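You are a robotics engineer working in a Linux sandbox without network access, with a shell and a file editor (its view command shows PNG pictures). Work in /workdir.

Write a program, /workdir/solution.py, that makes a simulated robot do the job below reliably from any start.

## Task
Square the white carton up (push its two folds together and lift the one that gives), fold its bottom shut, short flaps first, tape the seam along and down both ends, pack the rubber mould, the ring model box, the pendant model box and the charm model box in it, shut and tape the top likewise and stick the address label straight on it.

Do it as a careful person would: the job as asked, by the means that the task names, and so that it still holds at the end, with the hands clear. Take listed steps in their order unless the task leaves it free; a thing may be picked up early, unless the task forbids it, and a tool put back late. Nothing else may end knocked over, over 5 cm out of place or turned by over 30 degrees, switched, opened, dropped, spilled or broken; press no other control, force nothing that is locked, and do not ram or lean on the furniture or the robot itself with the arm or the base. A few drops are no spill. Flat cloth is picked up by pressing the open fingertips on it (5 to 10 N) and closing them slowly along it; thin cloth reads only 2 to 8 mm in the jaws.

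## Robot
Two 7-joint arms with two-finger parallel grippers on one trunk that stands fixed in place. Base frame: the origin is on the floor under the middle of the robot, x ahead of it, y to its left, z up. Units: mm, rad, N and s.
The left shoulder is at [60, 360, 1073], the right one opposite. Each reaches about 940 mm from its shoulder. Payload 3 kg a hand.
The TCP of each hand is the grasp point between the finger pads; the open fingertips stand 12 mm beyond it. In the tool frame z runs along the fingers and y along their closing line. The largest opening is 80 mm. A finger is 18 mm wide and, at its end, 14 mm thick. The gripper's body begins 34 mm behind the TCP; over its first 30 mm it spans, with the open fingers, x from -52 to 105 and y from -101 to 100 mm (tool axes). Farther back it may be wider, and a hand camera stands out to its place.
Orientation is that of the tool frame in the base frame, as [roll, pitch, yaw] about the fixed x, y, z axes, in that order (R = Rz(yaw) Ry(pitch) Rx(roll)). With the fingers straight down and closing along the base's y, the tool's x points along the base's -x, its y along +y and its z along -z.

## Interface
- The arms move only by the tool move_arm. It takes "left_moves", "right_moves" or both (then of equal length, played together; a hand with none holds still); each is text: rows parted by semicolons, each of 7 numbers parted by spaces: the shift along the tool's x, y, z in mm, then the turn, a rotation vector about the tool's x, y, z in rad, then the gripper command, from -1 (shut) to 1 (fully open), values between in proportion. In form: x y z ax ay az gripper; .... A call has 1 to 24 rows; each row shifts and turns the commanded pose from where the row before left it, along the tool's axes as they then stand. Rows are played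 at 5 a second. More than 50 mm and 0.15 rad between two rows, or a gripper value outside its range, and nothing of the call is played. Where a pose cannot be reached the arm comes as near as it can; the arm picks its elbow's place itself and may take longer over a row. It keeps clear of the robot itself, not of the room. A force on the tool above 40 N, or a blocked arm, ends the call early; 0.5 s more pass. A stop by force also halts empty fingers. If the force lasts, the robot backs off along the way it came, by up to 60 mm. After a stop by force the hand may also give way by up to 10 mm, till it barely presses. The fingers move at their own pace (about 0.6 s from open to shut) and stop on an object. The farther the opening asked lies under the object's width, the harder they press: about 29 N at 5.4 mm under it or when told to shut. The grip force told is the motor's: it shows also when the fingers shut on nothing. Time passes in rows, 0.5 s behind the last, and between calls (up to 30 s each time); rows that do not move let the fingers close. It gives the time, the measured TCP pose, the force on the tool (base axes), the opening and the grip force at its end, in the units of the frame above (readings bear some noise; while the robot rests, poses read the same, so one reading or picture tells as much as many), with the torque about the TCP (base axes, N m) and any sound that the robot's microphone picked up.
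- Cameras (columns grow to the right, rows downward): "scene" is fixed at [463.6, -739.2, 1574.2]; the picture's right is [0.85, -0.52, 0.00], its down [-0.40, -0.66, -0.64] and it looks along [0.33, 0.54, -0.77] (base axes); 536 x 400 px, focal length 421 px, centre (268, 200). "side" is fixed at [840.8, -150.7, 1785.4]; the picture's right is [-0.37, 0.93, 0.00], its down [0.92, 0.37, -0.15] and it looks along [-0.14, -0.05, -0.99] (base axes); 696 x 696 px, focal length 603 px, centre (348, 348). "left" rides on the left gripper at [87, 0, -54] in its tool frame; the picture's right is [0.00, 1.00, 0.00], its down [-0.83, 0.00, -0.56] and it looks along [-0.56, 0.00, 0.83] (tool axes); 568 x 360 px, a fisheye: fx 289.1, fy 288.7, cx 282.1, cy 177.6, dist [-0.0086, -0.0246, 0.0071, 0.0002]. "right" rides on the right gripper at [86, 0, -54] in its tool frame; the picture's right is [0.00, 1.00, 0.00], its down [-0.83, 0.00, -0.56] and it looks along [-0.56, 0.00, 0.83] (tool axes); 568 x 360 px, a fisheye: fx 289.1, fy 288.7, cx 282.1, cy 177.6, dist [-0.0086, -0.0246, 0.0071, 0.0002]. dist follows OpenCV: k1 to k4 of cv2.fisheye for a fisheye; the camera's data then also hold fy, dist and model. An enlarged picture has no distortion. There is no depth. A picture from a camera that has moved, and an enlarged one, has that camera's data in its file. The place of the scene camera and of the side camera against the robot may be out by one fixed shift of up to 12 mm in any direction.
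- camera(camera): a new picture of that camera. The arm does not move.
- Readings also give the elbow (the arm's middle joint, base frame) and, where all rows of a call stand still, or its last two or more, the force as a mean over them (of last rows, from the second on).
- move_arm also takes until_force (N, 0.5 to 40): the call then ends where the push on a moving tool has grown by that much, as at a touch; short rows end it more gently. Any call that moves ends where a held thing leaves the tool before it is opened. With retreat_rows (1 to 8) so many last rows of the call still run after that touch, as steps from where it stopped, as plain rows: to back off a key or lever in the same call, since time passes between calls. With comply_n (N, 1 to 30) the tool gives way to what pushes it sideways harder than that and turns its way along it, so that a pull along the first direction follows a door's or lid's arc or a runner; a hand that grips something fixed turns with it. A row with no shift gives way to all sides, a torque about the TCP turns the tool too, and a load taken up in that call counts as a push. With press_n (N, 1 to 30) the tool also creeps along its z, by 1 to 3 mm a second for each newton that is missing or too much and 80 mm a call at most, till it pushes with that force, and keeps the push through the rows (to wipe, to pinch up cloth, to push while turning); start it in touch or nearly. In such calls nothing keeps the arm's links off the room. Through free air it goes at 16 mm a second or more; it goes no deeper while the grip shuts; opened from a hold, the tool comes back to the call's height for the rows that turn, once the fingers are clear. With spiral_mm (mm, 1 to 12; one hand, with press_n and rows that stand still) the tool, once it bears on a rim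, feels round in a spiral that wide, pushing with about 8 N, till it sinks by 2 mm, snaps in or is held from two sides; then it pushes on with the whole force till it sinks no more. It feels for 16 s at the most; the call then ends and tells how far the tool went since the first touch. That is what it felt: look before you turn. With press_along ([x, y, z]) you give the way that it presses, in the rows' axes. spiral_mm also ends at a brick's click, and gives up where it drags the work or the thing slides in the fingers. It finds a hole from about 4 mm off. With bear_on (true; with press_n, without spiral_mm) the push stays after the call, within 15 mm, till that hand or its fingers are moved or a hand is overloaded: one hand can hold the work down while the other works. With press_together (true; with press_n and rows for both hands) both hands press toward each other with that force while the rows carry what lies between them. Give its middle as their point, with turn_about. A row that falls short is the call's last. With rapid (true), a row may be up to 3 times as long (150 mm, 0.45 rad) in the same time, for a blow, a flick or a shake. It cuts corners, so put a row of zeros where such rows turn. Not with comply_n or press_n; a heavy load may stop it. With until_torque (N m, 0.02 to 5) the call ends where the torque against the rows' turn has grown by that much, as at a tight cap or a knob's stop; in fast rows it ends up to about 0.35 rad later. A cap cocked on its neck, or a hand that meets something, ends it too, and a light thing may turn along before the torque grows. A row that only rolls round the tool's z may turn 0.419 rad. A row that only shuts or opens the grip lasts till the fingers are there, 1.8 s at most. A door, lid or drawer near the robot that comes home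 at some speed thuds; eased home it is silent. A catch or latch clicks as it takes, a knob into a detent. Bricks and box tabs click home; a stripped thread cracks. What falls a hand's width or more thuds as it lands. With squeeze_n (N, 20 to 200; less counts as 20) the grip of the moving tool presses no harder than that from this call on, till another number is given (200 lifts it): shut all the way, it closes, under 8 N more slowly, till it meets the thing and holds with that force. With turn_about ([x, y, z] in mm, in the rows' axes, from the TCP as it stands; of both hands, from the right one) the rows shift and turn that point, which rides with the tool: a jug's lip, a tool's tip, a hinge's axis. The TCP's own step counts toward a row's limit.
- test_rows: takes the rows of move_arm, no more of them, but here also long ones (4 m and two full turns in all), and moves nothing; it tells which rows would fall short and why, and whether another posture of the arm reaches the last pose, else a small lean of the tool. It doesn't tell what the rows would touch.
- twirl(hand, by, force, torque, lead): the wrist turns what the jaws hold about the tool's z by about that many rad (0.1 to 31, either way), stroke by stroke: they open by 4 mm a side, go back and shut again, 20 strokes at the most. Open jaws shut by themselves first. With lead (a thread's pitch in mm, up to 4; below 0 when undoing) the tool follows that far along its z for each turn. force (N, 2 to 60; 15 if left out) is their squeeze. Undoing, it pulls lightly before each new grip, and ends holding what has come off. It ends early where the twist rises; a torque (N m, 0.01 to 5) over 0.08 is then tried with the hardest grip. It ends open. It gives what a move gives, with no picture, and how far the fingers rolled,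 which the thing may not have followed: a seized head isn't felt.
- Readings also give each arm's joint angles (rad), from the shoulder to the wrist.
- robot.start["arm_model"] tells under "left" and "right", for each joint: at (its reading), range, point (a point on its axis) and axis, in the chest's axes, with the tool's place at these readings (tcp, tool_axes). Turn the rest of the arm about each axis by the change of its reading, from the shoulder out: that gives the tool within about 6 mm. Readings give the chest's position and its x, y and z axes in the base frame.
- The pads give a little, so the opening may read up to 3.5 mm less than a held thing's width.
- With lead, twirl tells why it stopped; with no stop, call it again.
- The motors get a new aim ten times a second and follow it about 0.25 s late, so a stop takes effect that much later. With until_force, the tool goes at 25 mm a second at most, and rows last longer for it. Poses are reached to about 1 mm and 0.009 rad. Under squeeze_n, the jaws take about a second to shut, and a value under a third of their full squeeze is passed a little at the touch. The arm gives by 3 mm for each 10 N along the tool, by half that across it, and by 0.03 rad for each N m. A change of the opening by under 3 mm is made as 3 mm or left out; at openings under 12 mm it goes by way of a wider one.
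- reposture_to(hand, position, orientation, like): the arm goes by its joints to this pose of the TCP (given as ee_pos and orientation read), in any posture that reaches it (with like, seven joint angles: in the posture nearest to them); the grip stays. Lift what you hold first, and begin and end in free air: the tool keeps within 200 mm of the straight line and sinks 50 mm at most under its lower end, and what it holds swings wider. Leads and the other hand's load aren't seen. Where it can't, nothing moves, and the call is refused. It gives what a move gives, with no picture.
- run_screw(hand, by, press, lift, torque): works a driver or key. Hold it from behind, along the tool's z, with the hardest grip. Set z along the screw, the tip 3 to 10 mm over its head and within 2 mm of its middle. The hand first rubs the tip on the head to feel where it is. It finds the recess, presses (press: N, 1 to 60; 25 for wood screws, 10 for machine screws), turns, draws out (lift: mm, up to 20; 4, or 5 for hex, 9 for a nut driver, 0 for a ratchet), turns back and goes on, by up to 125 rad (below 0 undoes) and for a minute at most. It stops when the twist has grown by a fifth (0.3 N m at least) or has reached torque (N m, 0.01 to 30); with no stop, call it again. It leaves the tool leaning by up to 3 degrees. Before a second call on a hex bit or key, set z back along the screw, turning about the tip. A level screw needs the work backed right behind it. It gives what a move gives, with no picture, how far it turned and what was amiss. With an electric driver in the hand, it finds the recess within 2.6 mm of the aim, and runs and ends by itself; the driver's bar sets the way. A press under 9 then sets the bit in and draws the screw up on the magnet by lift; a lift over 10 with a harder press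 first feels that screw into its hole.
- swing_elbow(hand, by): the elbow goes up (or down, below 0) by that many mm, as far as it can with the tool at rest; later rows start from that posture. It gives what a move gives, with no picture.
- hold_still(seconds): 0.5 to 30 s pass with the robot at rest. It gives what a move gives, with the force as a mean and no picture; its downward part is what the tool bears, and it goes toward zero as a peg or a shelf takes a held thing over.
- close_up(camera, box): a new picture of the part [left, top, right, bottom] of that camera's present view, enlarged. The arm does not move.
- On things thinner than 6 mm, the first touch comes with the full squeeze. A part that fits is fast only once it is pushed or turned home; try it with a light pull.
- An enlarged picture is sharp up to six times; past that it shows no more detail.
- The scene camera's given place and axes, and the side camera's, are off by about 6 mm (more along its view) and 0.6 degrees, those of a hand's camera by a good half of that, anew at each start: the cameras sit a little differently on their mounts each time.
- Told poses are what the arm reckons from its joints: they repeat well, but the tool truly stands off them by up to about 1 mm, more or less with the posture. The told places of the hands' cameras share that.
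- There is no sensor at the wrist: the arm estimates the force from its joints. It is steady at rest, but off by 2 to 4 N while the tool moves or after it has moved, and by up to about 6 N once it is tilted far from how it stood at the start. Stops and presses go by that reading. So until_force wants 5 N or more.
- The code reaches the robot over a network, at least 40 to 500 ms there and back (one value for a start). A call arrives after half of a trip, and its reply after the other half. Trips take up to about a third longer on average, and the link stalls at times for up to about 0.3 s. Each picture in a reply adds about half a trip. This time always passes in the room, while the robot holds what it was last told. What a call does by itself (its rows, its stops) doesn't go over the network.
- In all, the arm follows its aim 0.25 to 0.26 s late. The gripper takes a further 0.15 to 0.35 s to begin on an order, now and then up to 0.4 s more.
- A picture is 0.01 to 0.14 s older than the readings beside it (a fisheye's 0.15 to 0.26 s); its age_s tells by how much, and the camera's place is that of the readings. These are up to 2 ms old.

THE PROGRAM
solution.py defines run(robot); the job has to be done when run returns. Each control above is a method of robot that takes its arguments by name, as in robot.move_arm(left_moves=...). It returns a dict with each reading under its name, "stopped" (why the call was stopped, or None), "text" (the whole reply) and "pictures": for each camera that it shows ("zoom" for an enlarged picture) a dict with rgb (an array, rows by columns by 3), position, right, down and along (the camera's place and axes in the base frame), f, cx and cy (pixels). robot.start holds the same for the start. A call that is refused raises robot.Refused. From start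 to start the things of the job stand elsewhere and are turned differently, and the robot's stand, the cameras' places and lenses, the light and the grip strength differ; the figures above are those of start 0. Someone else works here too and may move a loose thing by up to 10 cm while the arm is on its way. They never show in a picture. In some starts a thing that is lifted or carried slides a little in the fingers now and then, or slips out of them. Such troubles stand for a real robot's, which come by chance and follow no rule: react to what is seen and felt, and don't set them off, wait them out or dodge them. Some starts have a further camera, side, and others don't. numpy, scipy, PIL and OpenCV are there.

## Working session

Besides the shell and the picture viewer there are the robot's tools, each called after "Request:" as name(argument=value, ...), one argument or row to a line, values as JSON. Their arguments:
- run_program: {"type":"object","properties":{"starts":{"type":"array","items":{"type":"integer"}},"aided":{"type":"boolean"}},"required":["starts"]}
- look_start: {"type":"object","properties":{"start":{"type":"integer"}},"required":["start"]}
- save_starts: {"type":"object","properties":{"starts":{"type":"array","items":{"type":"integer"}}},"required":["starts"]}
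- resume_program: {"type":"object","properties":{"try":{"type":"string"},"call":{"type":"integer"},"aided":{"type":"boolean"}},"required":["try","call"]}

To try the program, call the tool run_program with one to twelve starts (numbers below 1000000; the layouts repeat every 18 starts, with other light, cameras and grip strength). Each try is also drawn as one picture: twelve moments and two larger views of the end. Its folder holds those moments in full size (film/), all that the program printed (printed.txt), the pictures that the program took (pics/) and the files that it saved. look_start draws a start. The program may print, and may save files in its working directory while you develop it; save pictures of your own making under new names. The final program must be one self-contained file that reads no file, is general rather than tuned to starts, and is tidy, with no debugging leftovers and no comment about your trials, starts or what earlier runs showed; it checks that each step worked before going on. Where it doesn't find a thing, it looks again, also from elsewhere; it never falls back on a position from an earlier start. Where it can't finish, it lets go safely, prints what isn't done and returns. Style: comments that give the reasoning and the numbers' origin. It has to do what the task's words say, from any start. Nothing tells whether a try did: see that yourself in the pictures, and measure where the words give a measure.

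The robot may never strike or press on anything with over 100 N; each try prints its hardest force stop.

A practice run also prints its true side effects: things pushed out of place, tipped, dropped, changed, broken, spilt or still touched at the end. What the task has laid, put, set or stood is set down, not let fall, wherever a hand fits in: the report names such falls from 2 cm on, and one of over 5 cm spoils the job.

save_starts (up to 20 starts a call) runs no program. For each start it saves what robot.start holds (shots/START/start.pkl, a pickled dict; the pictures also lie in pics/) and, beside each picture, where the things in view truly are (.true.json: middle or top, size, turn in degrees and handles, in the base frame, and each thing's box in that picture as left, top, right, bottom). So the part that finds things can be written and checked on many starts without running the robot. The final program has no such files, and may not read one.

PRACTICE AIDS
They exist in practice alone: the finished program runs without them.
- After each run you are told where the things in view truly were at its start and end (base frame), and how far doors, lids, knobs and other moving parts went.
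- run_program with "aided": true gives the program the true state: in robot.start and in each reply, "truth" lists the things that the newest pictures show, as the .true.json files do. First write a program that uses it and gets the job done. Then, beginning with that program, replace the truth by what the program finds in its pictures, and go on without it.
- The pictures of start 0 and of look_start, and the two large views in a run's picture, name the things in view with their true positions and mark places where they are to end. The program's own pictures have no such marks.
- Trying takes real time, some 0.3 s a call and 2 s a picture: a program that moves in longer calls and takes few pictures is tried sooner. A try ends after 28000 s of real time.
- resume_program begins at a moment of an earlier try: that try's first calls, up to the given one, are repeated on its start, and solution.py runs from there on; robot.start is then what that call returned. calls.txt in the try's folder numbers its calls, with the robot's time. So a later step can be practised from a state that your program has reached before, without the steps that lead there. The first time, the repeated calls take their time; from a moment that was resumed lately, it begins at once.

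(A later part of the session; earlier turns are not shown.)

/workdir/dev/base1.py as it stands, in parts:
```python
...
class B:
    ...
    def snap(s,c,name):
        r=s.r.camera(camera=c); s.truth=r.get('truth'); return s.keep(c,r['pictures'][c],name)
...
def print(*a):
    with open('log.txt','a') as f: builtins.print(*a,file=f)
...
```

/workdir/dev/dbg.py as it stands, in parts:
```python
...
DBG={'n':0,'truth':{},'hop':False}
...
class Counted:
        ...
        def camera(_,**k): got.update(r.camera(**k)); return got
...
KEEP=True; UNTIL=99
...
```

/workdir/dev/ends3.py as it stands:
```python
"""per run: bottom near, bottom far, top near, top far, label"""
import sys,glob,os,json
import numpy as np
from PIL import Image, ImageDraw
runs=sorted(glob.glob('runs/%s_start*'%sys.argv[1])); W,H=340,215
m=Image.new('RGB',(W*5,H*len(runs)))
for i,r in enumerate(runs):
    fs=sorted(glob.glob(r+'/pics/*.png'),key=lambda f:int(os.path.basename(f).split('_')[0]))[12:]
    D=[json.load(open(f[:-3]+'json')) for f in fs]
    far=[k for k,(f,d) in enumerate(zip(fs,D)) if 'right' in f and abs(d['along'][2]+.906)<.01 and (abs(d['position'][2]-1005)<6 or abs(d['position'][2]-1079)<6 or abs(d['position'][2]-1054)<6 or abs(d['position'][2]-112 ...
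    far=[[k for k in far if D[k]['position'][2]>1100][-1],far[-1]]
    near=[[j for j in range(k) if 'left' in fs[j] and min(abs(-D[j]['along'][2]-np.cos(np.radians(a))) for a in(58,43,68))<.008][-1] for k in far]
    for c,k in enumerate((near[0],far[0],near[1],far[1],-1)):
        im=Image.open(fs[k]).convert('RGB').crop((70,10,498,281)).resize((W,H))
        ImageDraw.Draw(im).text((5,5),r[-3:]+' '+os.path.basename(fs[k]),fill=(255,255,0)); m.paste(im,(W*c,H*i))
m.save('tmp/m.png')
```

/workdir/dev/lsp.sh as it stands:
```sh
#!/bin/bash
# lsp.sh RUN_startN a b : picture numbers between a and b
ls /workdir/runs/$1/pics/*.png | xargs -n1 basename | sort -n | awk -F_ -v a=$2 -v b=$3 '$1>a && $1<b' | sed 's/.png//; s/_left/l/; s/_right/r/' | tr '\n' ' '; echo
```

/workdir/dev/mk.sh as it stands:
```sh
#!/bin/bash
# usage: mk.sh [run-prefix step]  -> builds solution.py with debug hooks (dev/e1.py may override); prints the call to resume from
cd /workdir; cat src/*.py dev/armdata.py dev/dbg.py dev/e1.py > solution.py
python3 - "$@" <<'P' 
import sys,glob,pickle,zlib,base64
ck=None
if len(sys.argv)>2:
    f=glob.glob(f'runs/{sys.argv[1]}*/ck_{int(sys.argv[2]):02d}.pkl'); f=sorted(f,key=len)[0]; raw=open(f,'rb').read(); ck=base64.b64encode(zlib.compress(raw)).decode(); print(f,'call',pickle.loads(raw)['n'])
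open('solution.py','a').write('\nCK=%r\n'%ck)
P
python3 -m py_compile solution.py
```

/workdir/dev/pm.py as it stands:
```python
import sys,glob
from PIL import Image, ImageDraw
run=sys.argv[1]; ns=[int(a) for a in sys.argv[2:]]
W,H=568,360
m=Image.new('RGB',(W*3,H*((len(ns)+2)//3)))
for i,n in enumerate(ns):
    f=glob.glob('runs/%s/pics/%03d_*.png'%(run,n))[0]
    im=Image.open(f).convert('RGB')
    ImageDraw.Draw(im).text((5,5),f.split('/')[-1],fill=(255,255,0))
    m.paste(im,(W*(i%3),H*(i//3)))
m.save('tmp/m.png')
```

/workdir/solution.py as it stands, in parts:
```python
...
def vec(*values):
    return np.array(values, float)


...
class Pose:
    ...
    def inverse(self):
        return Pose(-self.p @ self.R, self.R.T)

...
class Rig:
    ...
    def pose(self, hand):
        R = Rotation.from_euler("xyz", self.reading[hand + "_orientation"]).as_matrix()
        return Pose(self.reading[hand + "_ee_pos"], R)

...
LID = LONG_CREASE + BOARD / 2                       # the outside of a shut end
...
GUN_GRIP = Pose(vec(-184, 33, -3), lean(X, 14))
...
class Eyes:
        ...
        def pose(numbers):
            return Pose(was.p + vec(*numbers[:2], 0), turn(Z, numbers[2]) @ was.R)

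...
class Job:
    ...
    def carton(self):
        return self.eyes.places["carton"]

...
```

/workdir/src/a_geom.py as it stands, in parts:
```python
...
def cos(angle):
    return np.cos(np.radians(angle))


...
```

View /workdir/tmp/m.png

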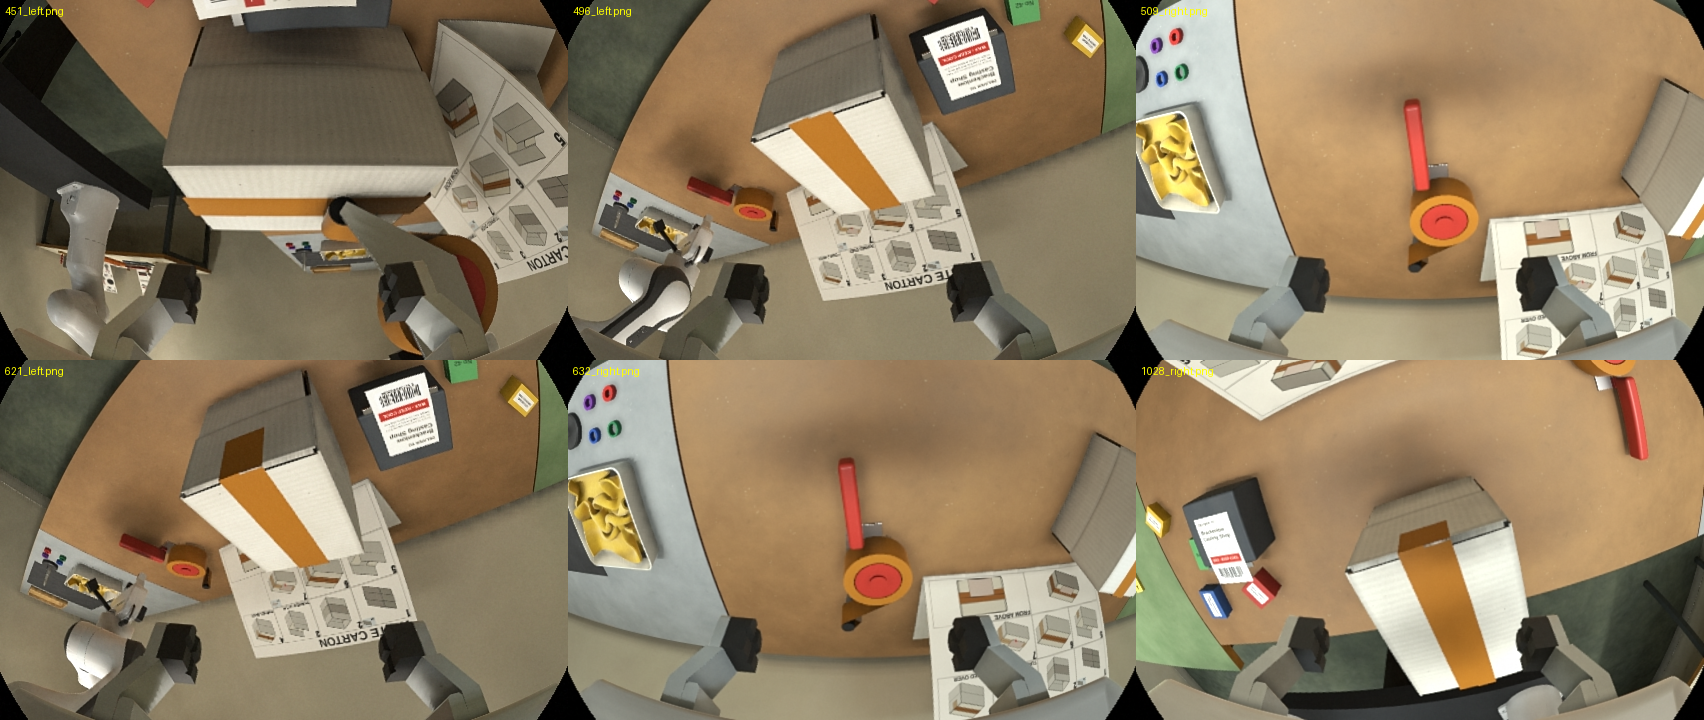

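```bash
cd /workdir && dev/lsp.sh 120_start138 200 420; python3 - <<'P'
import glob,os,json
import numpy as np
from PIL import Image, ImageDraw
r='runs/120_start138'
fs=sorted(glob.glob(r+'/pics/*.png'),key=lambda f:int(os.path.basename(f).split('_')[0]))[12:]
D=[json.load(open(f[:-3]+'json')) for f in fs]
far=[k for k,(f,d) in enumerate(zip(fs,D)) if 'right' in f and abs(d['along'][2]+.906)<.01 and (abs(d['position'][2]-1005)<6 or abs(d['position'][2]-1079)<6 or abs(d['position'][2]-1054)<6 or abs(d['position'][2]-1129)<6)]
near=[j for j in range(len(fs)) if 'left' in fs[j] and min(abs(-D[j]['along'][2]-np.cos(np.radians(a))) for a in(58,43,68))<.008]
print('far',[os.path.basename(fs[k]) for k in far]); print('near',[os.path.basename(fs[k]) for k in near])
P
```

```text
207r 217r 228l 229r 241l 242r 257l 258r 268l 269r 278r 292l 308l 342r 346l 355r 359r 365l 368l 371l 374l 377l 385l 399l 406r 415r 
far ['675_right.png', '858_right.png', '1028_right.png', '1704_right.png']
near ['161_left.png', '346_left.png', '496_left.png', '621_left.png', '806_left.png', '978_left.png', '1051_left.png', '1445_left.png', '1552_left.png', '1668_left.png']
```

```bash
cd /workdir && python3 dev/pm.py 120_start138 308 346 675 806 858 978 1445 1552 1704
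```

```text
(no output)
```

View /workdir/tmp/m.png

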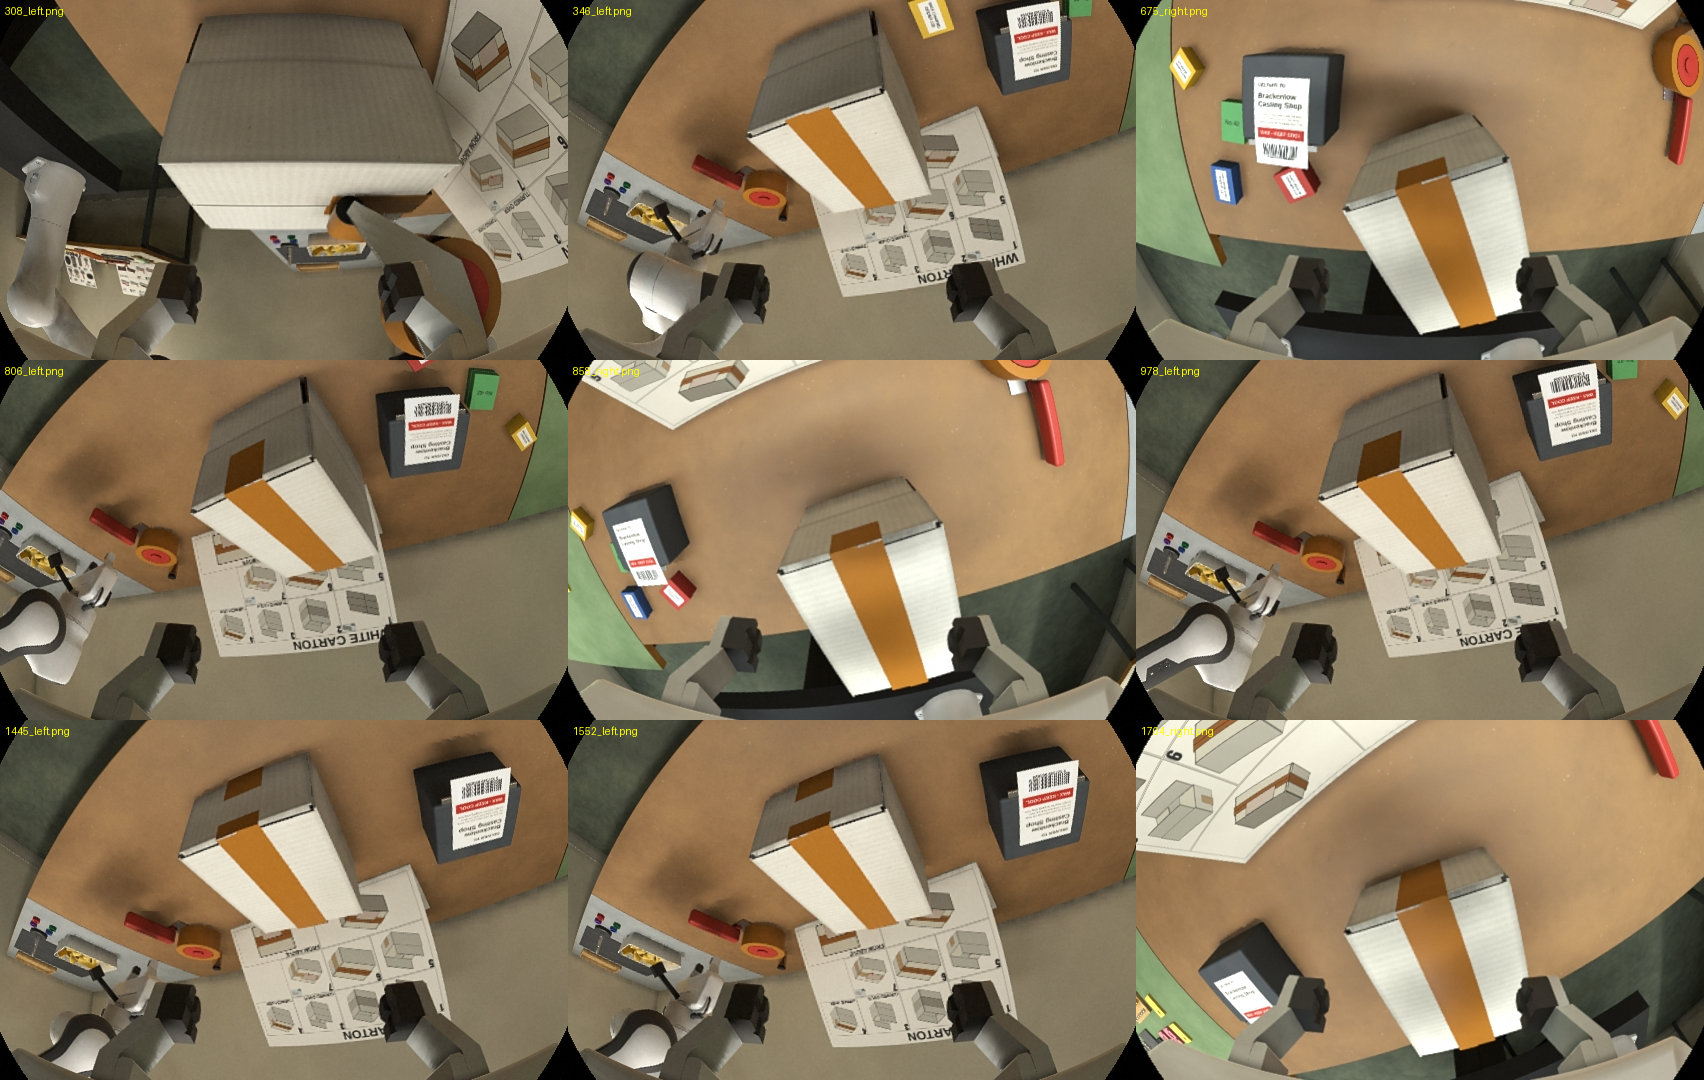

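```bash
cd /workdir && python3 dev/ends3.py 120; cat dev/dbg.py; sed -n 165,218p src/d_paths.py
```

```text
# ---- development hooks (never part of the final program)
import builtins, pickle, time, traceback
np.set_printoptions(suppress=True,linewidth=200,precision=2)
def print(*a):
    with open('log.txt','a') as f: builtins.print(*a,file=f)
DBG={'n':0,'truth':{},'hop':False}
_note=Rig.note
def note(s,r):
    _note(s,r)
    if r.get('heard'): print('   heard',r['heard'])
    if r['stopped'] and 'as was asked' not in r['stopped']: print('   STOP',r['stopped'][:150])
    for k,v in r.items():
        if 'out of reach' in k: print('   !',k,v)
Rig.note=note
_hop=Rig.hop
def hop(s,h,q):
    was=s.joints(h); t=s.reading['time']; d=np.abs(q-s.joints(h)).max(); ok=_hop(s,h,q); e=np.abs(q-s.joints(h)).max()
    if not ok or e>0.3 or DBG['hop'] or s.reading['time']-t>6: print('   hop',h,ok,'d%.2f err %.2f %.1fs'%(d,e,s.reading['time']-t),q,was,s.reading['text'][:s.reading['text'].find('time')][:200] if s.reading['time']-t>6 else '')
    return ok
Rig.hop=hop
_init=Rig.__init__
def init(s,robot):
    if 'arm_model' not in robot.start:
        r=robot.hold_still(seconds=0.5); pics=robot.start.get('pictures'); robot.start.update(r); robot.start.update(ARM); robot.start['pictures']=pics
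    _init(s,robot); DBG['rig']=s
    for h in HANDS:
        if s.reading[h+'_finger_force']>15: s.jaws[h]=0
Rig.__init__=init
def st(tag,hs=HANDS):
    s=DBG['rig']; print(tag,'t=%.0f'%s.reading['time'],' | '.join('%s p%s F%s o%.1f'%(h[0],s.pose(h).p.round(1),s.force(h),s.opening(h)) for h in hs))
def tr(tag='',more=(),T=None):
    T={t['name']:t for t in (T or DBG['rig'].reading.get('truth') or [])}; DBG['truth'].update(T); o=[]
    for n,t in sorted(T.items()):
        if 'now' in t and 'carton' in n:
            if abs(t['now'])>.5 and 'back wall' not in n and not ('right wall' in n and 'white carton left wall' in T): o.append(''.join(w[0] for w in n.replace('back','K').split()[2:])+'=%g'%(round(t['now'],1 if 'wall' in n else 0)+0))
        elif n=='white carton' or any(m in n for m in more): o.append('%s %s y%s t%s'%(n.split()[-1 if n=='white carton' else 0],[int(x) for x in t.get('centre',t.get('top'))],t['yaw'],t.get('tilt')))
    print('  T',tag,' '.join(o)); return DBG['truth']
def dproj(c,P):
    d=np.asarray(P,float)-c['position']; x,y,z=d@c['right'],d@c['down'],d@c['along']
    if c.get('model')=='fisheye':
        r=np.hypot(x,y)+1e-9; t=np.arctan2(r,z)
        return np.stack([c['cx']+c['f']*t*x/r,c['cy']+c['fy']*t*y/r],-1)
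    return np.stack([c['cx']+c['f']*x/z,c['cy']+c['f']*y/z],-1)
def snap(cam,name=None,P=None,rad=220,more=()):
    robot=DBG['rig'].robot; r=robot.camera(camera=cam); p=r['pictures'][cam]; T=r.get('truth')
    if P is not None:
        uv=dproj(p,P); k=rad/norm(P-p['position'])*p['f']; H,W=p['rgb'].shape[:2]
        try: p=robot.close_up(camera=cam,box=[int(max(0,uv[0]-k)),int(max(0,uv[1]-k)),int(min(W,uv[0]+k)),int(min(H,uv[1]+k))])['pictures']['zoom']
        except Exception as e: print('zoom',e)
    if name:
        im=p['rgb'][:,:,::-1]; DBG['n']+=1; name='v%02d_%s'%(DBG['n'],name)
        cv2.imwrite(name+'.png',im[::-1,::-1] if cam in HANDS else im); pickle.dump(dict(p,poses={h:(DBG['rig'].pose(h).p,DBG['rig'].pose(h).R) for h in HANDS},truth=T),open(name+'.pkl','wb'))
    return tr(name or '',more,T) if T else None
def campose(pos,target,right):
    al=unit(target-pos); r=unit(right-al*(right@al)); R=np.column_stack([r,np.cross(al,r),al])@np.array([[0,1,0],[-0.828,0,-0.561],[-0.561,0,0.828]])
    R=Rotation.from_matrix(R).as_matrix(); return Pose(pos-R@[86.5,0,-54],R)
def truecarton(up):
    T=DBG['truth']; c=vec(*T['white carton']['centre']); a=T['white carton']['yaw']; u=turn(Z,a)@X; w=np.cross(Z,u)*-up
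    th=[t['now'] for n,t in T.items() if n.endswith(('left wall','right wall'))]; th=th[0] if th else 90
    m=c+76.75*(u*cos(th)+w*sin(th)); return spot(m[0],m[1],740,wrap(a+30,180)-30)
CONSTS=[OPEN,SHUT,ERECTING,FLIPPING,FILLING,ADDRESSING,*SEALING]
def plain(o):
    if isinstance(o,Pose): return ('@P',o.p,o.R)
    if isinstance(o,Thing): return ('@G',(o.colour,o.shape,o.bulk,o.detail),0)
    for i,w in enumerate(CONSTS):
        if o is w: return ('@C',i,0)
    if isinstance(o,tuple): return ('@T',[plain(v) for v in o],0)
    if isinstance(o,dict): return {k:plain(v) for k,v in o.items()}
    if isinstance(o,list): return [plain(v) for v in o]
    return o
def unplain(o):
    if isinstance(o,tuple) and len(o)==3 and isinstance(o[0],str) and o[0]=='@G': return Thing(*o[1])
    if isinstance(o,tuple) and len(o)==3 and isinstance(o[0],str) and o[0]=='@P': return Pose(o[1],o[2])
    if isinstance(o,tuple) and len(o)==3 and isinstance(o[0],str): return CONSTS[o[1]] if o[0]=='@C' else tuple(unplain(o[1]))
    if isinstance(o,dict): return {k:unplain(v) for k,v in o.items()}
    if isinstance(o,list): return [unplain(v) for v in o]
    return o
SKIP={'robot','arms','reading','rig','eyes','planner','steps'}
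def parts(job): return dict(job=job,rig=job.rig,eyes=job.eyes)
class Counted:
    def __init__(s,robot,n): s._r=robot; s.n=n; s.start=robot.start; s.Refused=robot.Refused
    def __getattr__(s,k):
        f=getattr(s._r,k)
        def g(**a):
            r=f(**a); s.n+=1; return r
        return g
_site=Planner.site
def site(s,*a):
    t=time.time(); w,r=_site(s,*a); print('  site',r.p.round(),round(r.yaw),'same' if r is a[0] else '',w.onward,'%.0fs'%(time.time()-t)); return w,r
Planner.site=site
_shoot=Eyes.shoot
def shoot(s,h):
    r=s.rig.robot; got={}
    class R:
        def camera(_,**k): got.update(r.camera(**k)); return got
    s.rig.robot=R()
    try: p=_shoot(s,h)
    finally: s.rig.robot=r
    T=got.get('truth') or []; DBG['truth'].update({t['name']:t for t in T}); DBG['last']=T
    for hand,(n,g) in DBG['job'].held.items():
        for t in T:
            if t['name'].endswith(n):
                b=THINGS[n].bulk.reshape(-1,3); print('  INHAND',n.split()[0],((s.rig.pose(hand)@g.inverse()).inverse()@vec(*t['centre'])-(b.min(0)+b.max(0))/2).round())
    if KEEP: pickle.dump(dict(got['pictures'][h],hand=h,truth=T,reading={k:v for k,v in s.rig.reading.items() if k not in('pictures','truth')},eyes=plain({k:v for k,v in vars(s).items() if k not in SKIP}),room=s.rig.room,load=s.rig.load),open('shot_%04d.pkl'%r.n,'wb'))
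    return p
Eyes.shoot=shoot
_fit=fit; SH=[]
def fit(*a):
    r=_fit(*a); SH.append(int(100*r[1])); return r
_rec=Eyes.recognise
def recognise(s,n,*a,**k):
    SH.clear(); was=s.places.get(n); r=_rec(s,n,*a,**k); t=DBG['truth'].get({'carton':'white carton'}.get(n,n))
    if 'leaflet' in s.rig.room and len(a[0])<8 or r is None: print('  see',n.split()[0],'#%d'%s.rig.robot.n,r and '%s %.1f'%(r.p.round(1),r.yaw),'moved %.1f %.1f'%tuple(r.gap(was)*(1,57.3)) if r and was else '','q%d/%d'%(max(SH+[0]),len(SH)),*(('sk%.1f'%s.skew,s.upper.round(),truestate()) if n=='carton' and s.skew else ()),'true %s %s'%(t['centre'],t['yaw']) if t and n!='carton' else '')
    return r
Eyes.recognise=recognise
KEEP=True; UNTIL=99
def after(job): pass
def run(robot):
    import base64,zlib
    ck=pickle.loads(zlib.decompress(base64.b64decode(CK))) if CK else dict(i=0,n=0,state={})
    robot=Counted(robot,ck['n'])
    try:
        job=Job(robot); DBG['job']=job
        for k,v in ck['state'].items(): vars(parts(job)[k]).update(unplain(v))
        for i,(name,step) in list(enumerate(job.steps))[ck['i']:UNTIL]:
            t=time.time(); print('==',i,name,'#%d'%robot.n,'t=%.0f'%job.rig.reading['time']); DBG['oops']=0
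            if not job.attempt(step): job.leave_off(); print('GAVE UP',name); return
            pickle.dump(dict(i=i+1,n=robot.n,state={k:plain({a:b for a,b in vars(o).items() if a not in SKIP}) for k,o in parts(job).items()}),open('ck_%02d.pkl'%(i+1),'wb'))
        UNTIL<99 or job.leave_off(); after(job); print('DONE #%d'%robot.n,'t=%.0f'%job.rig.reading['time'])
    except Enough: print('ENOUGH')
    except Exception: print('#%d'%robot.n,''.join(l for l in traceback.format_exc().splitlines(True) if '^^' not in l and 'File' not in l)[-900:]); st('fail'); snap('scene','fail',DBG['job'].eyes.places['carton'].p if 'carton' in DBG['job'].eyes.places else None,350)

def truestate():
    T={t['name']:t for t in DBG.get('last',[])}; W={n.split()[2]:t for n,t in T.items() if n.endswith(' wall')}
    if not T: return ''
    if 'white carton' in T: W['front']=T['white carton']
    c=[(vec(*W[a]['centre'])+W[b]['centre'])/2 for a,b in (('left','right'),('front','back')) if a in W and b in W]
    return 'TRUE %s y%s sk%s %s'%((np.mean(c,0).round(1) if c else None),T.get('white carton',{}).get('yaw'),[t['now'] for n,t in W.items() if n in('left','right')][:1],' '.join(''.join(w[0] for w in n.replace('back','K').split()[2:4])+str(round(t['now'])) for n,t in sorted(T.items()) if n.endswith('flap') and abs(t['now'])>.9))

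def gr(tag):
    rig=DBG['rig']; c=DBG['job'].carton; f=lambda P:c.inverse()@P@GUN_GRIP.inverse(); a,m=f(rig.aim['right']),f(rig.pose('right'))
    print(tag,'aim',(a.p-LID*Z).round(),'dev',(m.p-a.p).round(1),'sw %.0f'%np.degrees(np.arctan2(-m.R[0,0],-m.R[2,0])),'F',(rig.force('right')@c.R).round(1),'o%.1f'%rig.opening('right'),'L',(rig.force('left')@c.R).round())

class Enough(BaseException): pass
OOPS=3
def oops():
    import sys
    job=DBG['job']; print('OOPS #%d'%job.rig.robot.n,sys.exc_info()[0].__name__,'/'.join('%s'%f.name for f in traceback.extract_tb(sys.exc_info()[2])[1:])); st('fail')
    snap('scene','fail',job.eyes.places['carton'].p if 'carton' in job.eyes.places else None,350); DBG['oops']+=1
    if DBG['oops']>=OOPS: raise Enough

import sys
_move=Rig.move
def move(s,paths,*a,**k):
    r=_move(s,paths,*a,**k); f=sys._getframe(1); chain=[]
    while f: chain.append(f.f_code.co_name); f=f.f_back
    who=[c for c in chain if c not in('go','shift','move')]
    if 'grip' in who[:1] and 'pick' not in who[:2]: return r
    if 'draw_tape' in who and 'travel' not in who and list(paths)==['right']: gr(who[0])
    elif 'travel' not in who and 'hover' not in who: st('  .'+'<'.join(who[:1+(who[0] in('bear','touch','grip'))])+'!'*bool(r),list(paths))
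    return r
Rig.move=move
_smooth=Job.smooth_label
def smooth(s):
    _smooth(s); g=s.carton@LABEL; print('  goal',g.p,g.yaw); snap('right','res',None,0,['address'])
Job.smooth_label=smooth
_aside=Job.set_aside
def aside(s,n,sw,hand_over=False): print('  aside',n,hand_over); return _aside(s,n,sw,hand_over)
Job.set_aside=aside
_taped=Eyes.taped
def taped(s,end,p):
    r=_taped(s,end,p); pts=np.linspace(vec(OUTER[0]*end,0,LID-4),vec(OUTER[0]*end,0,LID-96),47)+vec(0,-45,45)[:,None,None]*Y
    w=sample(p.shade,p.project(s.places['carton']@pts))@vec(0,1,-1)/1.5; print('  TAPED #%d'%s.rig.robot.n,end,r,''.join('#' if x>.35 else '.' for x in w[0]-w[1:].mean(0))); return r
Eyes.taped=taped

_attempt=Job.attempt
def attempt(s,step):
    global print
    def pr(*a):
        _print(*a)
        if a[0]=='Trouble:': oops()
    print=pr
    try: return _attempt(s,step)
    finally: print=_print
_print=print; Job.attempt=attempt
            [at(a, -7) for a in np.linspace(start, 40, 10)], [at(a, -7) for a in range(45, 96, 5)],
            [at(a, -7) for a in range(90, 39, -10)] + [at(30, 45), at(-30, 125)])


def holding_long_flaps():
    """The left hand keeps both long flaps down at the near end, a pad on each."""
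    return [fingertips(vec(-60, 0, LID + z), X, 12) for z in (115, 70, -6)]


def steadying():
    """The left hand gives way to the tape gun, then bears on the lid beside the seam."""
    return [fingertips(vec(-70, 0, LID + 70), X, 18), fingertips(vec(-60, 170, LID + 80), turn(Z, -40) @ X, 30)] + [
        fingertips(vec(-20, y, LID + z), -Y, 30) for y, z in ((130, 70), (55, 30), (55, 3))]


# The tape gun's frame lies at its roller, x from handle to nose, y toward the blade.
# The hand takes the handle as near the roller as it goes. A weak grip would let the nose sink,
# so the hand leans till its camera lies over the handle's end and stops that.
GUN_GRIP = Pose(vec(-184, 33, -3), lean(X, 14))
ROLLER = 12


def gun_at(x, z, swing, twist=0):
    """The hand with the roller over the seam, the nose down, then swung toward the near end.

    A twist turns the hand on by itself, which presses the roller that way as a spring would.
    """
    nose = -Z * cos(swing) - X * sin(swing)
    hand = Pose(vec(x, 0, LID + z), np.column_stack([nose, np.cross(-Y, nose), -Y])) @ GUN_GRIP
    return Pose(hand.p, turn(Y, twist) @ hand.R)


def taping(onward):
    """The gun's way in parts: to the far wall, up it, onto the lid, along the seam in two
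    stretches, round the near corner, down the near wall, the cut, and away.

    On the far wall the gun pries weak jaws apart, and only a growing twist keeps up the 4 N
    that the tape needs. At the corners the roller eases off, lest it catch on the edges. For
    the cut the gun swings back on its roller till the blade meets the wall. The hand comes back
    by 540 mm in all, nearly its whole reach, so between the stretches the carton may slide onward.
    """
    wall = OUTER[0] + ROLLER
    return [[gun_at(*k) + (i > 3) * onward * X for k in part] for i, part in enumerate((
        ((wall + 20, 105, 10), (wall + 20, 30, 10), (wall + 12, -60, 10)),
        ((wall, -60, 10, 4), (wall, -6, 10, 13)),
        ((wall, -5, 10), (wall - 2, 12, 16), (105, 20, 24), (100, 10, 24), (88, 9, 20)),
        ((40, 9, 15),),
        ((40, 9, 15), (-20, 9, 0), (-100, 9, -15)),
        ((-108, 10, -18), (-117, 8, -42), (-wall, 0, -62), (-wall - 1, -10, -70)),
        ((5 - wall, -58, -70),),
        [(deeper - wall, -58, swing) for deeper, swing in ((4, -45), (4, -41), (4, -38), (4, -35), (2, -33))],
        ((-wall - 25, -58, -35), (-wall - 25, 70, -20))))]
```

View /workdir/tmp/m.png

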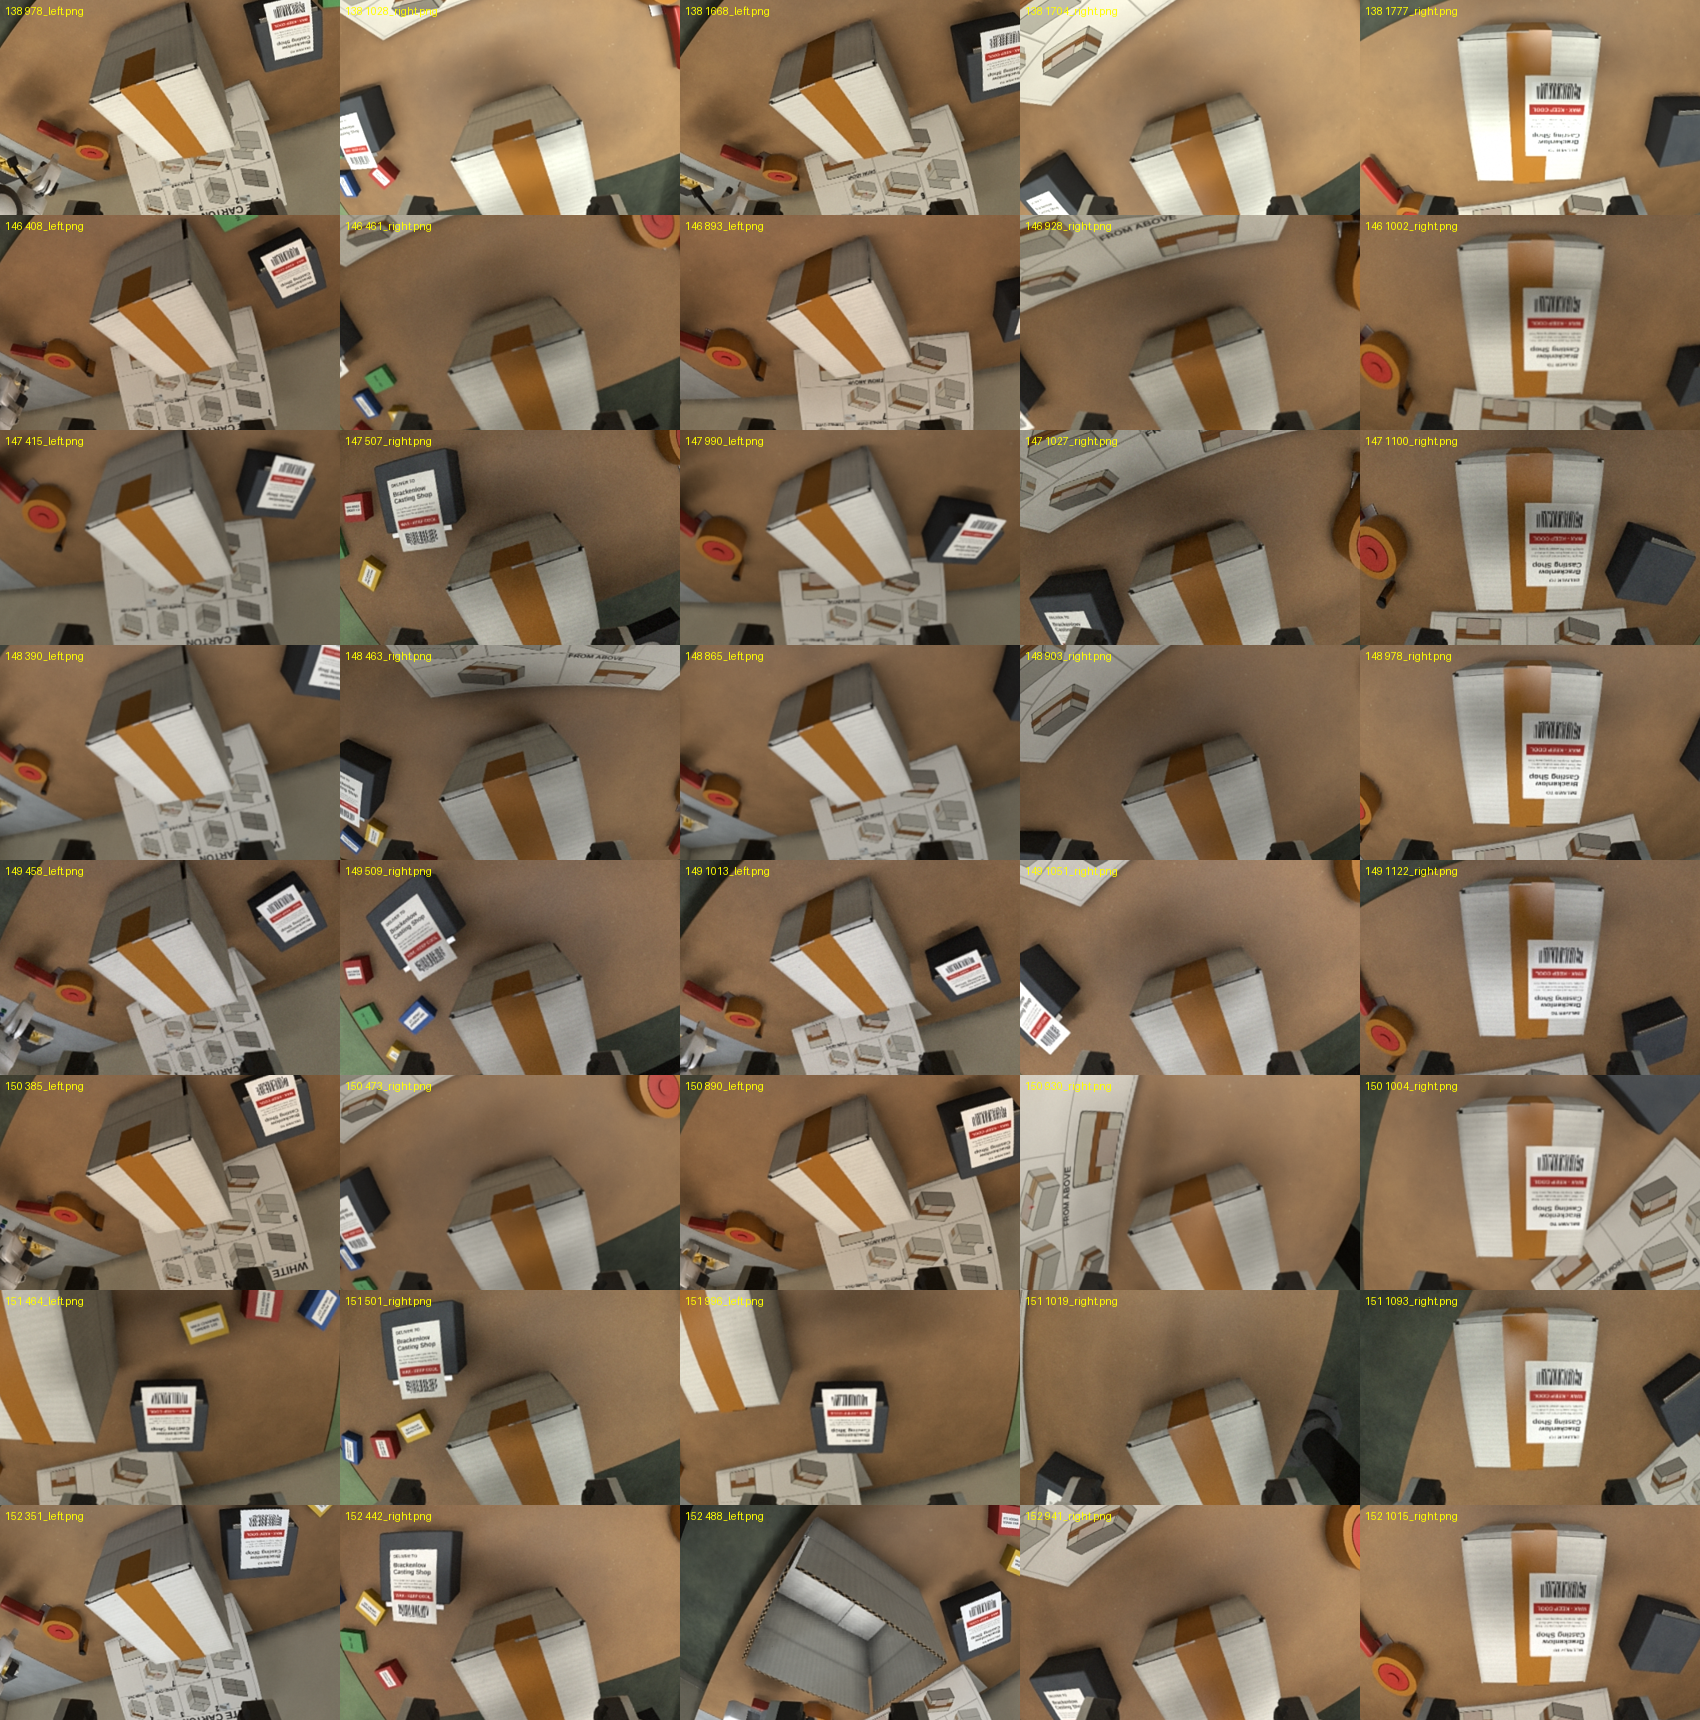

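```bash
cd /workdir && cp solution.py bak/solution_run120.py && dev/lsp.sh 120_start151 400 470; dev/lsp.sh 120_start151 940 1000; dev/lsp.sh 120_start152 500 945; cat > dev/e1.py <<'P'
OOPS=2; UNTIL=5; KEEP=False
_gr=gr
def gr(tag):
    _gr(tag)
    rig=DBG['rig']; a=(DBG['job'].carton.inverse()@rig.aim['right']@GUN_GRIP.inverse()).p-LID*Z
    if rig.load['right'] is not None and (a[0]<-95 or a[0]>125 and a[2]<0):
        r=rig.robot.camera(camera='scene'); T={t['name']:t for t in r.get('truth') or []}
        for n in ('red tape gun','white carton'):
            if n in T: print('      ',n,T[n]['centre'],T[n]['yaw'],T[n].get('tilt'), ((rig.pose('right')@GUN_GRIP.inverse()).inverse()@vec(*T[n]['centre'])).round(1) if 'gun' in n else '')
        if a[0]<-95: snap('scene','c',DBG['job'].carton@vec(-110,0,LID),140)
P
dev/mk.sh
```

```text
405l 444r 448l 454r 457r 464l 469l 
974r 979l 986r 989r 996l 
501r 504r 510l 513l 516l 519l 522l 529r 537r 544r 552r 567r 573r 583r 605r 613l 627l 637r 648r 662r 669l 683l 693r 701r 704r 714r 738r 741r 745r 751l 760r 768r 778l 779r 790l 791r 803l 804r 819l 820r 829l 830r 838r 852l 867l 898r 903l 910r 914r 920l 928r 935r 941r 
```

Request:
run_program(
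  starts=[138,120],
  aided=true,
)

```text
start 138: the program ran to its end; ended at 896 s after 566 calls; force stops 0; side effects: none; picture: runs/121_start138/film.png
truly, at the start (base frame, mm): white carton middle [692.0, -216.0, 742.0], turned -100.0 degrees; rubber mould middle [679.0, 213.0, 750.0], turned -100.0 degrees; white carton inside top [651.0, -208.0, 818.0], turned -100.0 degrees; ring model box middle [583.0, 108.0, 758.0], turned -157.0 degrees; pendant model box middle [572.0, 255.0, 755.0], turned 173.0 degrees; charm model box middle [625.0, -22.0, 755.0], turned -6.0 degrees; address label middle [688.0, 95.0, 815.0], turned -96.0 degrees; white carton front bottom flap middle [607.0, -201.0, 742.0], turned to 0.0 degrees (shut 90.0, open 0.0); white carton left bottom flap middle [616.0, -172.0, 748.0], turned to 0.0 degrees (shut 90.0, open 0.0); white carton back bottom flap middle [581.0, -348.0, 751.0], turned to 0.0 degrees (shut 90.0, open 0.0); white carton right bottom flap middle [580.0, -379.0, 744.0], turned to -0.0 degrees (shut 90.0, open 0.0); white carton left wall middle [698.0, -186.0, 748.0], turned to 2.0 degrees (shut 90.0, open 0.0); white carton back wall middle [666.0, -363.0, 751.0], turned to 178.0 degrees (shut 90.0, open 0.0); label feeder middle [714.0, 92.0, 777.0], turned -96.0 degrees; white carton right wall middle [661.0, -393.0, 744.0], turned to 2.0 degrees (shut 90.0, open 0.0); white carton left top flap middle [779.0, -200.0, 748.0], turned to 0.0 degrees (shut 90.0, open 0.0)
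truly, at the end (base frame, mm): white carton middle [692.0, -230.0, 864.0], turned -8.0 degrees; rubber mould middle [679.0, 213.0, 750.0], turned -100.0 degrees; white carton inside top [703.0, -154.0, 906.0], turned -8.0 degrees; ring model box middle [583.0, 108.0, 758.0], turned -157.0 degrees; pendant model box middle [572.0, 255.0, 755.0], turned 173.0 degrees; charm model box middle [625.0, -22.0, 755.0], turned -6.0 degrees; address label middle [688.0, 95.0, 815.0], turned -96.0 degrees; red tape gun middle [794.0, -540.0, 769.0], turned 6.0 degrees; white carton left bottom flap middle [636.0, -145.0, 908.0], turned to 89.8 degrees (shut 90.0, open 0.0); white carton left wall middle [598.0, -139.0, 864.0], turned to 89.3 degrees (shut 90.0, open 0.0); white carton back bottom flap middle [710.0, -116.0, 912.0], turned to 90.1 degrees (shut 90.0, open 0.0); white carton front bottom flap middle [698.0, -192.0, 912.0], turned to 90.1 degrees (shut 90.0, open 0.0); white carton back wall middle [715.0, -78.0, 864.0], turned to 90.7 degrees (shut 90.0, open 0.0); white carton right bottom flap middle [772.0, -164.0, 908.0], turned to 89.8 degrees (shut 90.0, open 0.0); white carton left top flap middle [598.0, -139.0, 782.0], turned to 0.0 degrees (shut 90.0, open 0.0); white carton front top flap middle [692.0, -230.0, 778.0], turned to 0.7 degrees (shut 90.0, open 0.0)
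truly, parts that move: white carton front bottom flap turns from 90 (shut) to 0 (open) degrees: 0 at the start, -16.7 to 90.3 on the way, 90.1 at the end; white carton left bottom flap turns from 90 (shut) to 0 (open) degrees: 0 at the start, 0 to 108.4 on the way, 89.8 at the end; white carton back bottom flap turns from 90 (shut) to 0 (open) degrees: 0 at the start, -14.6 to 90.3 on the way, 90.1 at the end; white carton right bottom flap turns from 90 (shut) to 0 (open) degrees: -0 at the start, -0 to 108.5 on the way, 89.8 at the end; white carton left wall turns from 90 (shut) to 0 (open) degrees: 2 at the start, 2 to 97.3 on the way, 89.3 at the end; white carton back wall turns from 90 (shut) to 0 (open) degrees: 178 at the start, 82.7 to 178 on the way, 90.7 at the end; white carton right wall turns from 90 (shut) to 0 (open) degrees: 2 at the start, 2 to 97.3 on the way, 89.3 at the end; white carton left top flap turns from 90 (shut) to 0 (open) degrees: 0 at the start, 0 to 0 on the way, 0 at the end

start 120: the program ran to its end; ended at 904 s after 695 calls; force stops 0; side effects: none; picture: runs/121_start120/film.png
truly, at the start (base frame, mm): white carton middle [692.0, -215.0, 742.0], turned -100.0 degrees; rubber mould middle [679.0, 213.0, 750.0], turned -100.0 degrees; white carton inside top [651.0, -208.0, 818.0], turned -100.0 degrees; ring model box middle [583.0, 108.0, 758.0], turned -157.0 degrees; pendant model box middle [572.0, 256.0, 755.0], turned 173.0 degrees; charm model box middle [625.0, -21.0, 755.0], turned -6.0 degrees; address label middle [688.0, 95.0, 815.0], turned -96.0 degrees; white carton front bottom flap middle [607.0, -201.0, 742.0], turned to 0.0 degrees (shut 90.0, open 0.0); white carton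 left bottom flap middle [616.0, -172.0, 748.0], turned to 0.0 degrees (shut 90.0, open 0.0); white carton back bottom flap middle [581.0, -348.0, 751.0], turned to 0.0 degrees (shut 90.0, open 0.0); white carton left wall middle [698.0, -186.0, 748.0], turned to 2.0 degrees (shut 90.0, open 0.0); white carton back wall middle [666.0, -363.0, 751.0], turned to 178.0 degrees (shut 90.0, open 0.0); white carton left top flap middle [779.0, -200.0, 748.0], turned to 0.0 degrees (shut 90.0, open 0.0); label feeder middle [714.0, 93.0, 777.0], turned -96.0 degrees; white carton front top flap middle [777.0, -230.0, 742.0], turned to 0.0 degrees (shut 90.0, open 0.0); white carton back top flap middle [751.0, -378.0, 751.0], turned to 0.0 degrees (shut 90.0, open 0.0)
truly, at the end (base frame, mm): white carton middle [583.0, -213.0, 864.0], turned 17.0 degrees; rubber mould middle [679.0, 213.0, 750.0], turned -100.0 degrees; white carton inside top [560.0, -139.0, 906.0], turned 17.0 degrees; ring model box middle [583.0, 108.0, 758.0], turned -157.0 degrees; pendant model box middle [572.0, 256.0, 755.0], turned 173.0 degrees; charm model box middle [780.0, 309.0, 755.0], turned 83.0 degrees; address label middle [688.0, 95.0, 815.0], turned -96.0 degrees; white carton right bottom flap middle [628.0, -117.0, 908.0], turned to 89.9 degrees (shut 90.0, open 0.0); white carton right wall middle [665.0, -107.0, 864.0], turned to 88.1 degrees (shut 90.0, open 0.0); white carton front bottom flap middle [572.0, -176.0, 912.0], turned to 90.2 degrees (shut 90.0, open 0.0); white carton back bottom flap middle [554.0, -101.0, 912.0], turned to 90.2 degrees (shut 90.0, open 0.0); white carton back wall middle [543.0, -64.0, 864.0], turned to 91.9 degrees (shut 90.0, open 0.0);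 white carton left bottom flap middle [497.0, -159.0, 908.0], turned to 89.9 degrees (shut 90.0, open 0.0); white carton right top flap middle [665.0, -108.0, 782.0], turned to -0.0 degrees (shut 90.0, open 0.0); white carton left wall middle [460.0, -169.0, 864.0], turned to 88.1 degrees (shut 90.0, open 0.0); white carton front top flap middle [583.0, -212.0, 778.0], turned to 0.5 degrees (shut 90.0, open 0.0)
truly, parts that move: white carton front bottom flap turns from 90 (shut) to 0 (open) degrees: 0 at the start, -1.8 to 90.3 on the way, 90.2 at the end; white carton left bottom flap turns from 90 (shut) to 0 (open) degrees: 0 at the start, 0 to 108.4 on the way, 89.9 at the end; white carton back bottom flap turns from 90 (shut) to 0 (open) degrees: 0 at the start, -1.5 to 90.3 on the way, 90.2 at the end; white carton left wall turns from 90 (shut) to 0 (open) degrees: 2 at the start, 2 to 98.9 on the way, 88.1 at the end; white carton back wall turns from 90 (shut) to 0 (open) degrees: 178 at the start, 81.1 to 178 on the way, 91.9 at the end; white carton left top flap turns from 90 (shut) to 0 (open) degrees: 0 at the start, 0 to 0 on the way, 0 at the end; white carton front top flap turns from 90 (shut) to 0 (open) degrees: 0 at the start, 0 to 6.7 on the way, 0.5 at the end; white carton back top flap turns from 90 (shut) to 0 (open) degrees: 0 at the start, -0.5 to 4.1 on the way, 0.3 at the end
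```

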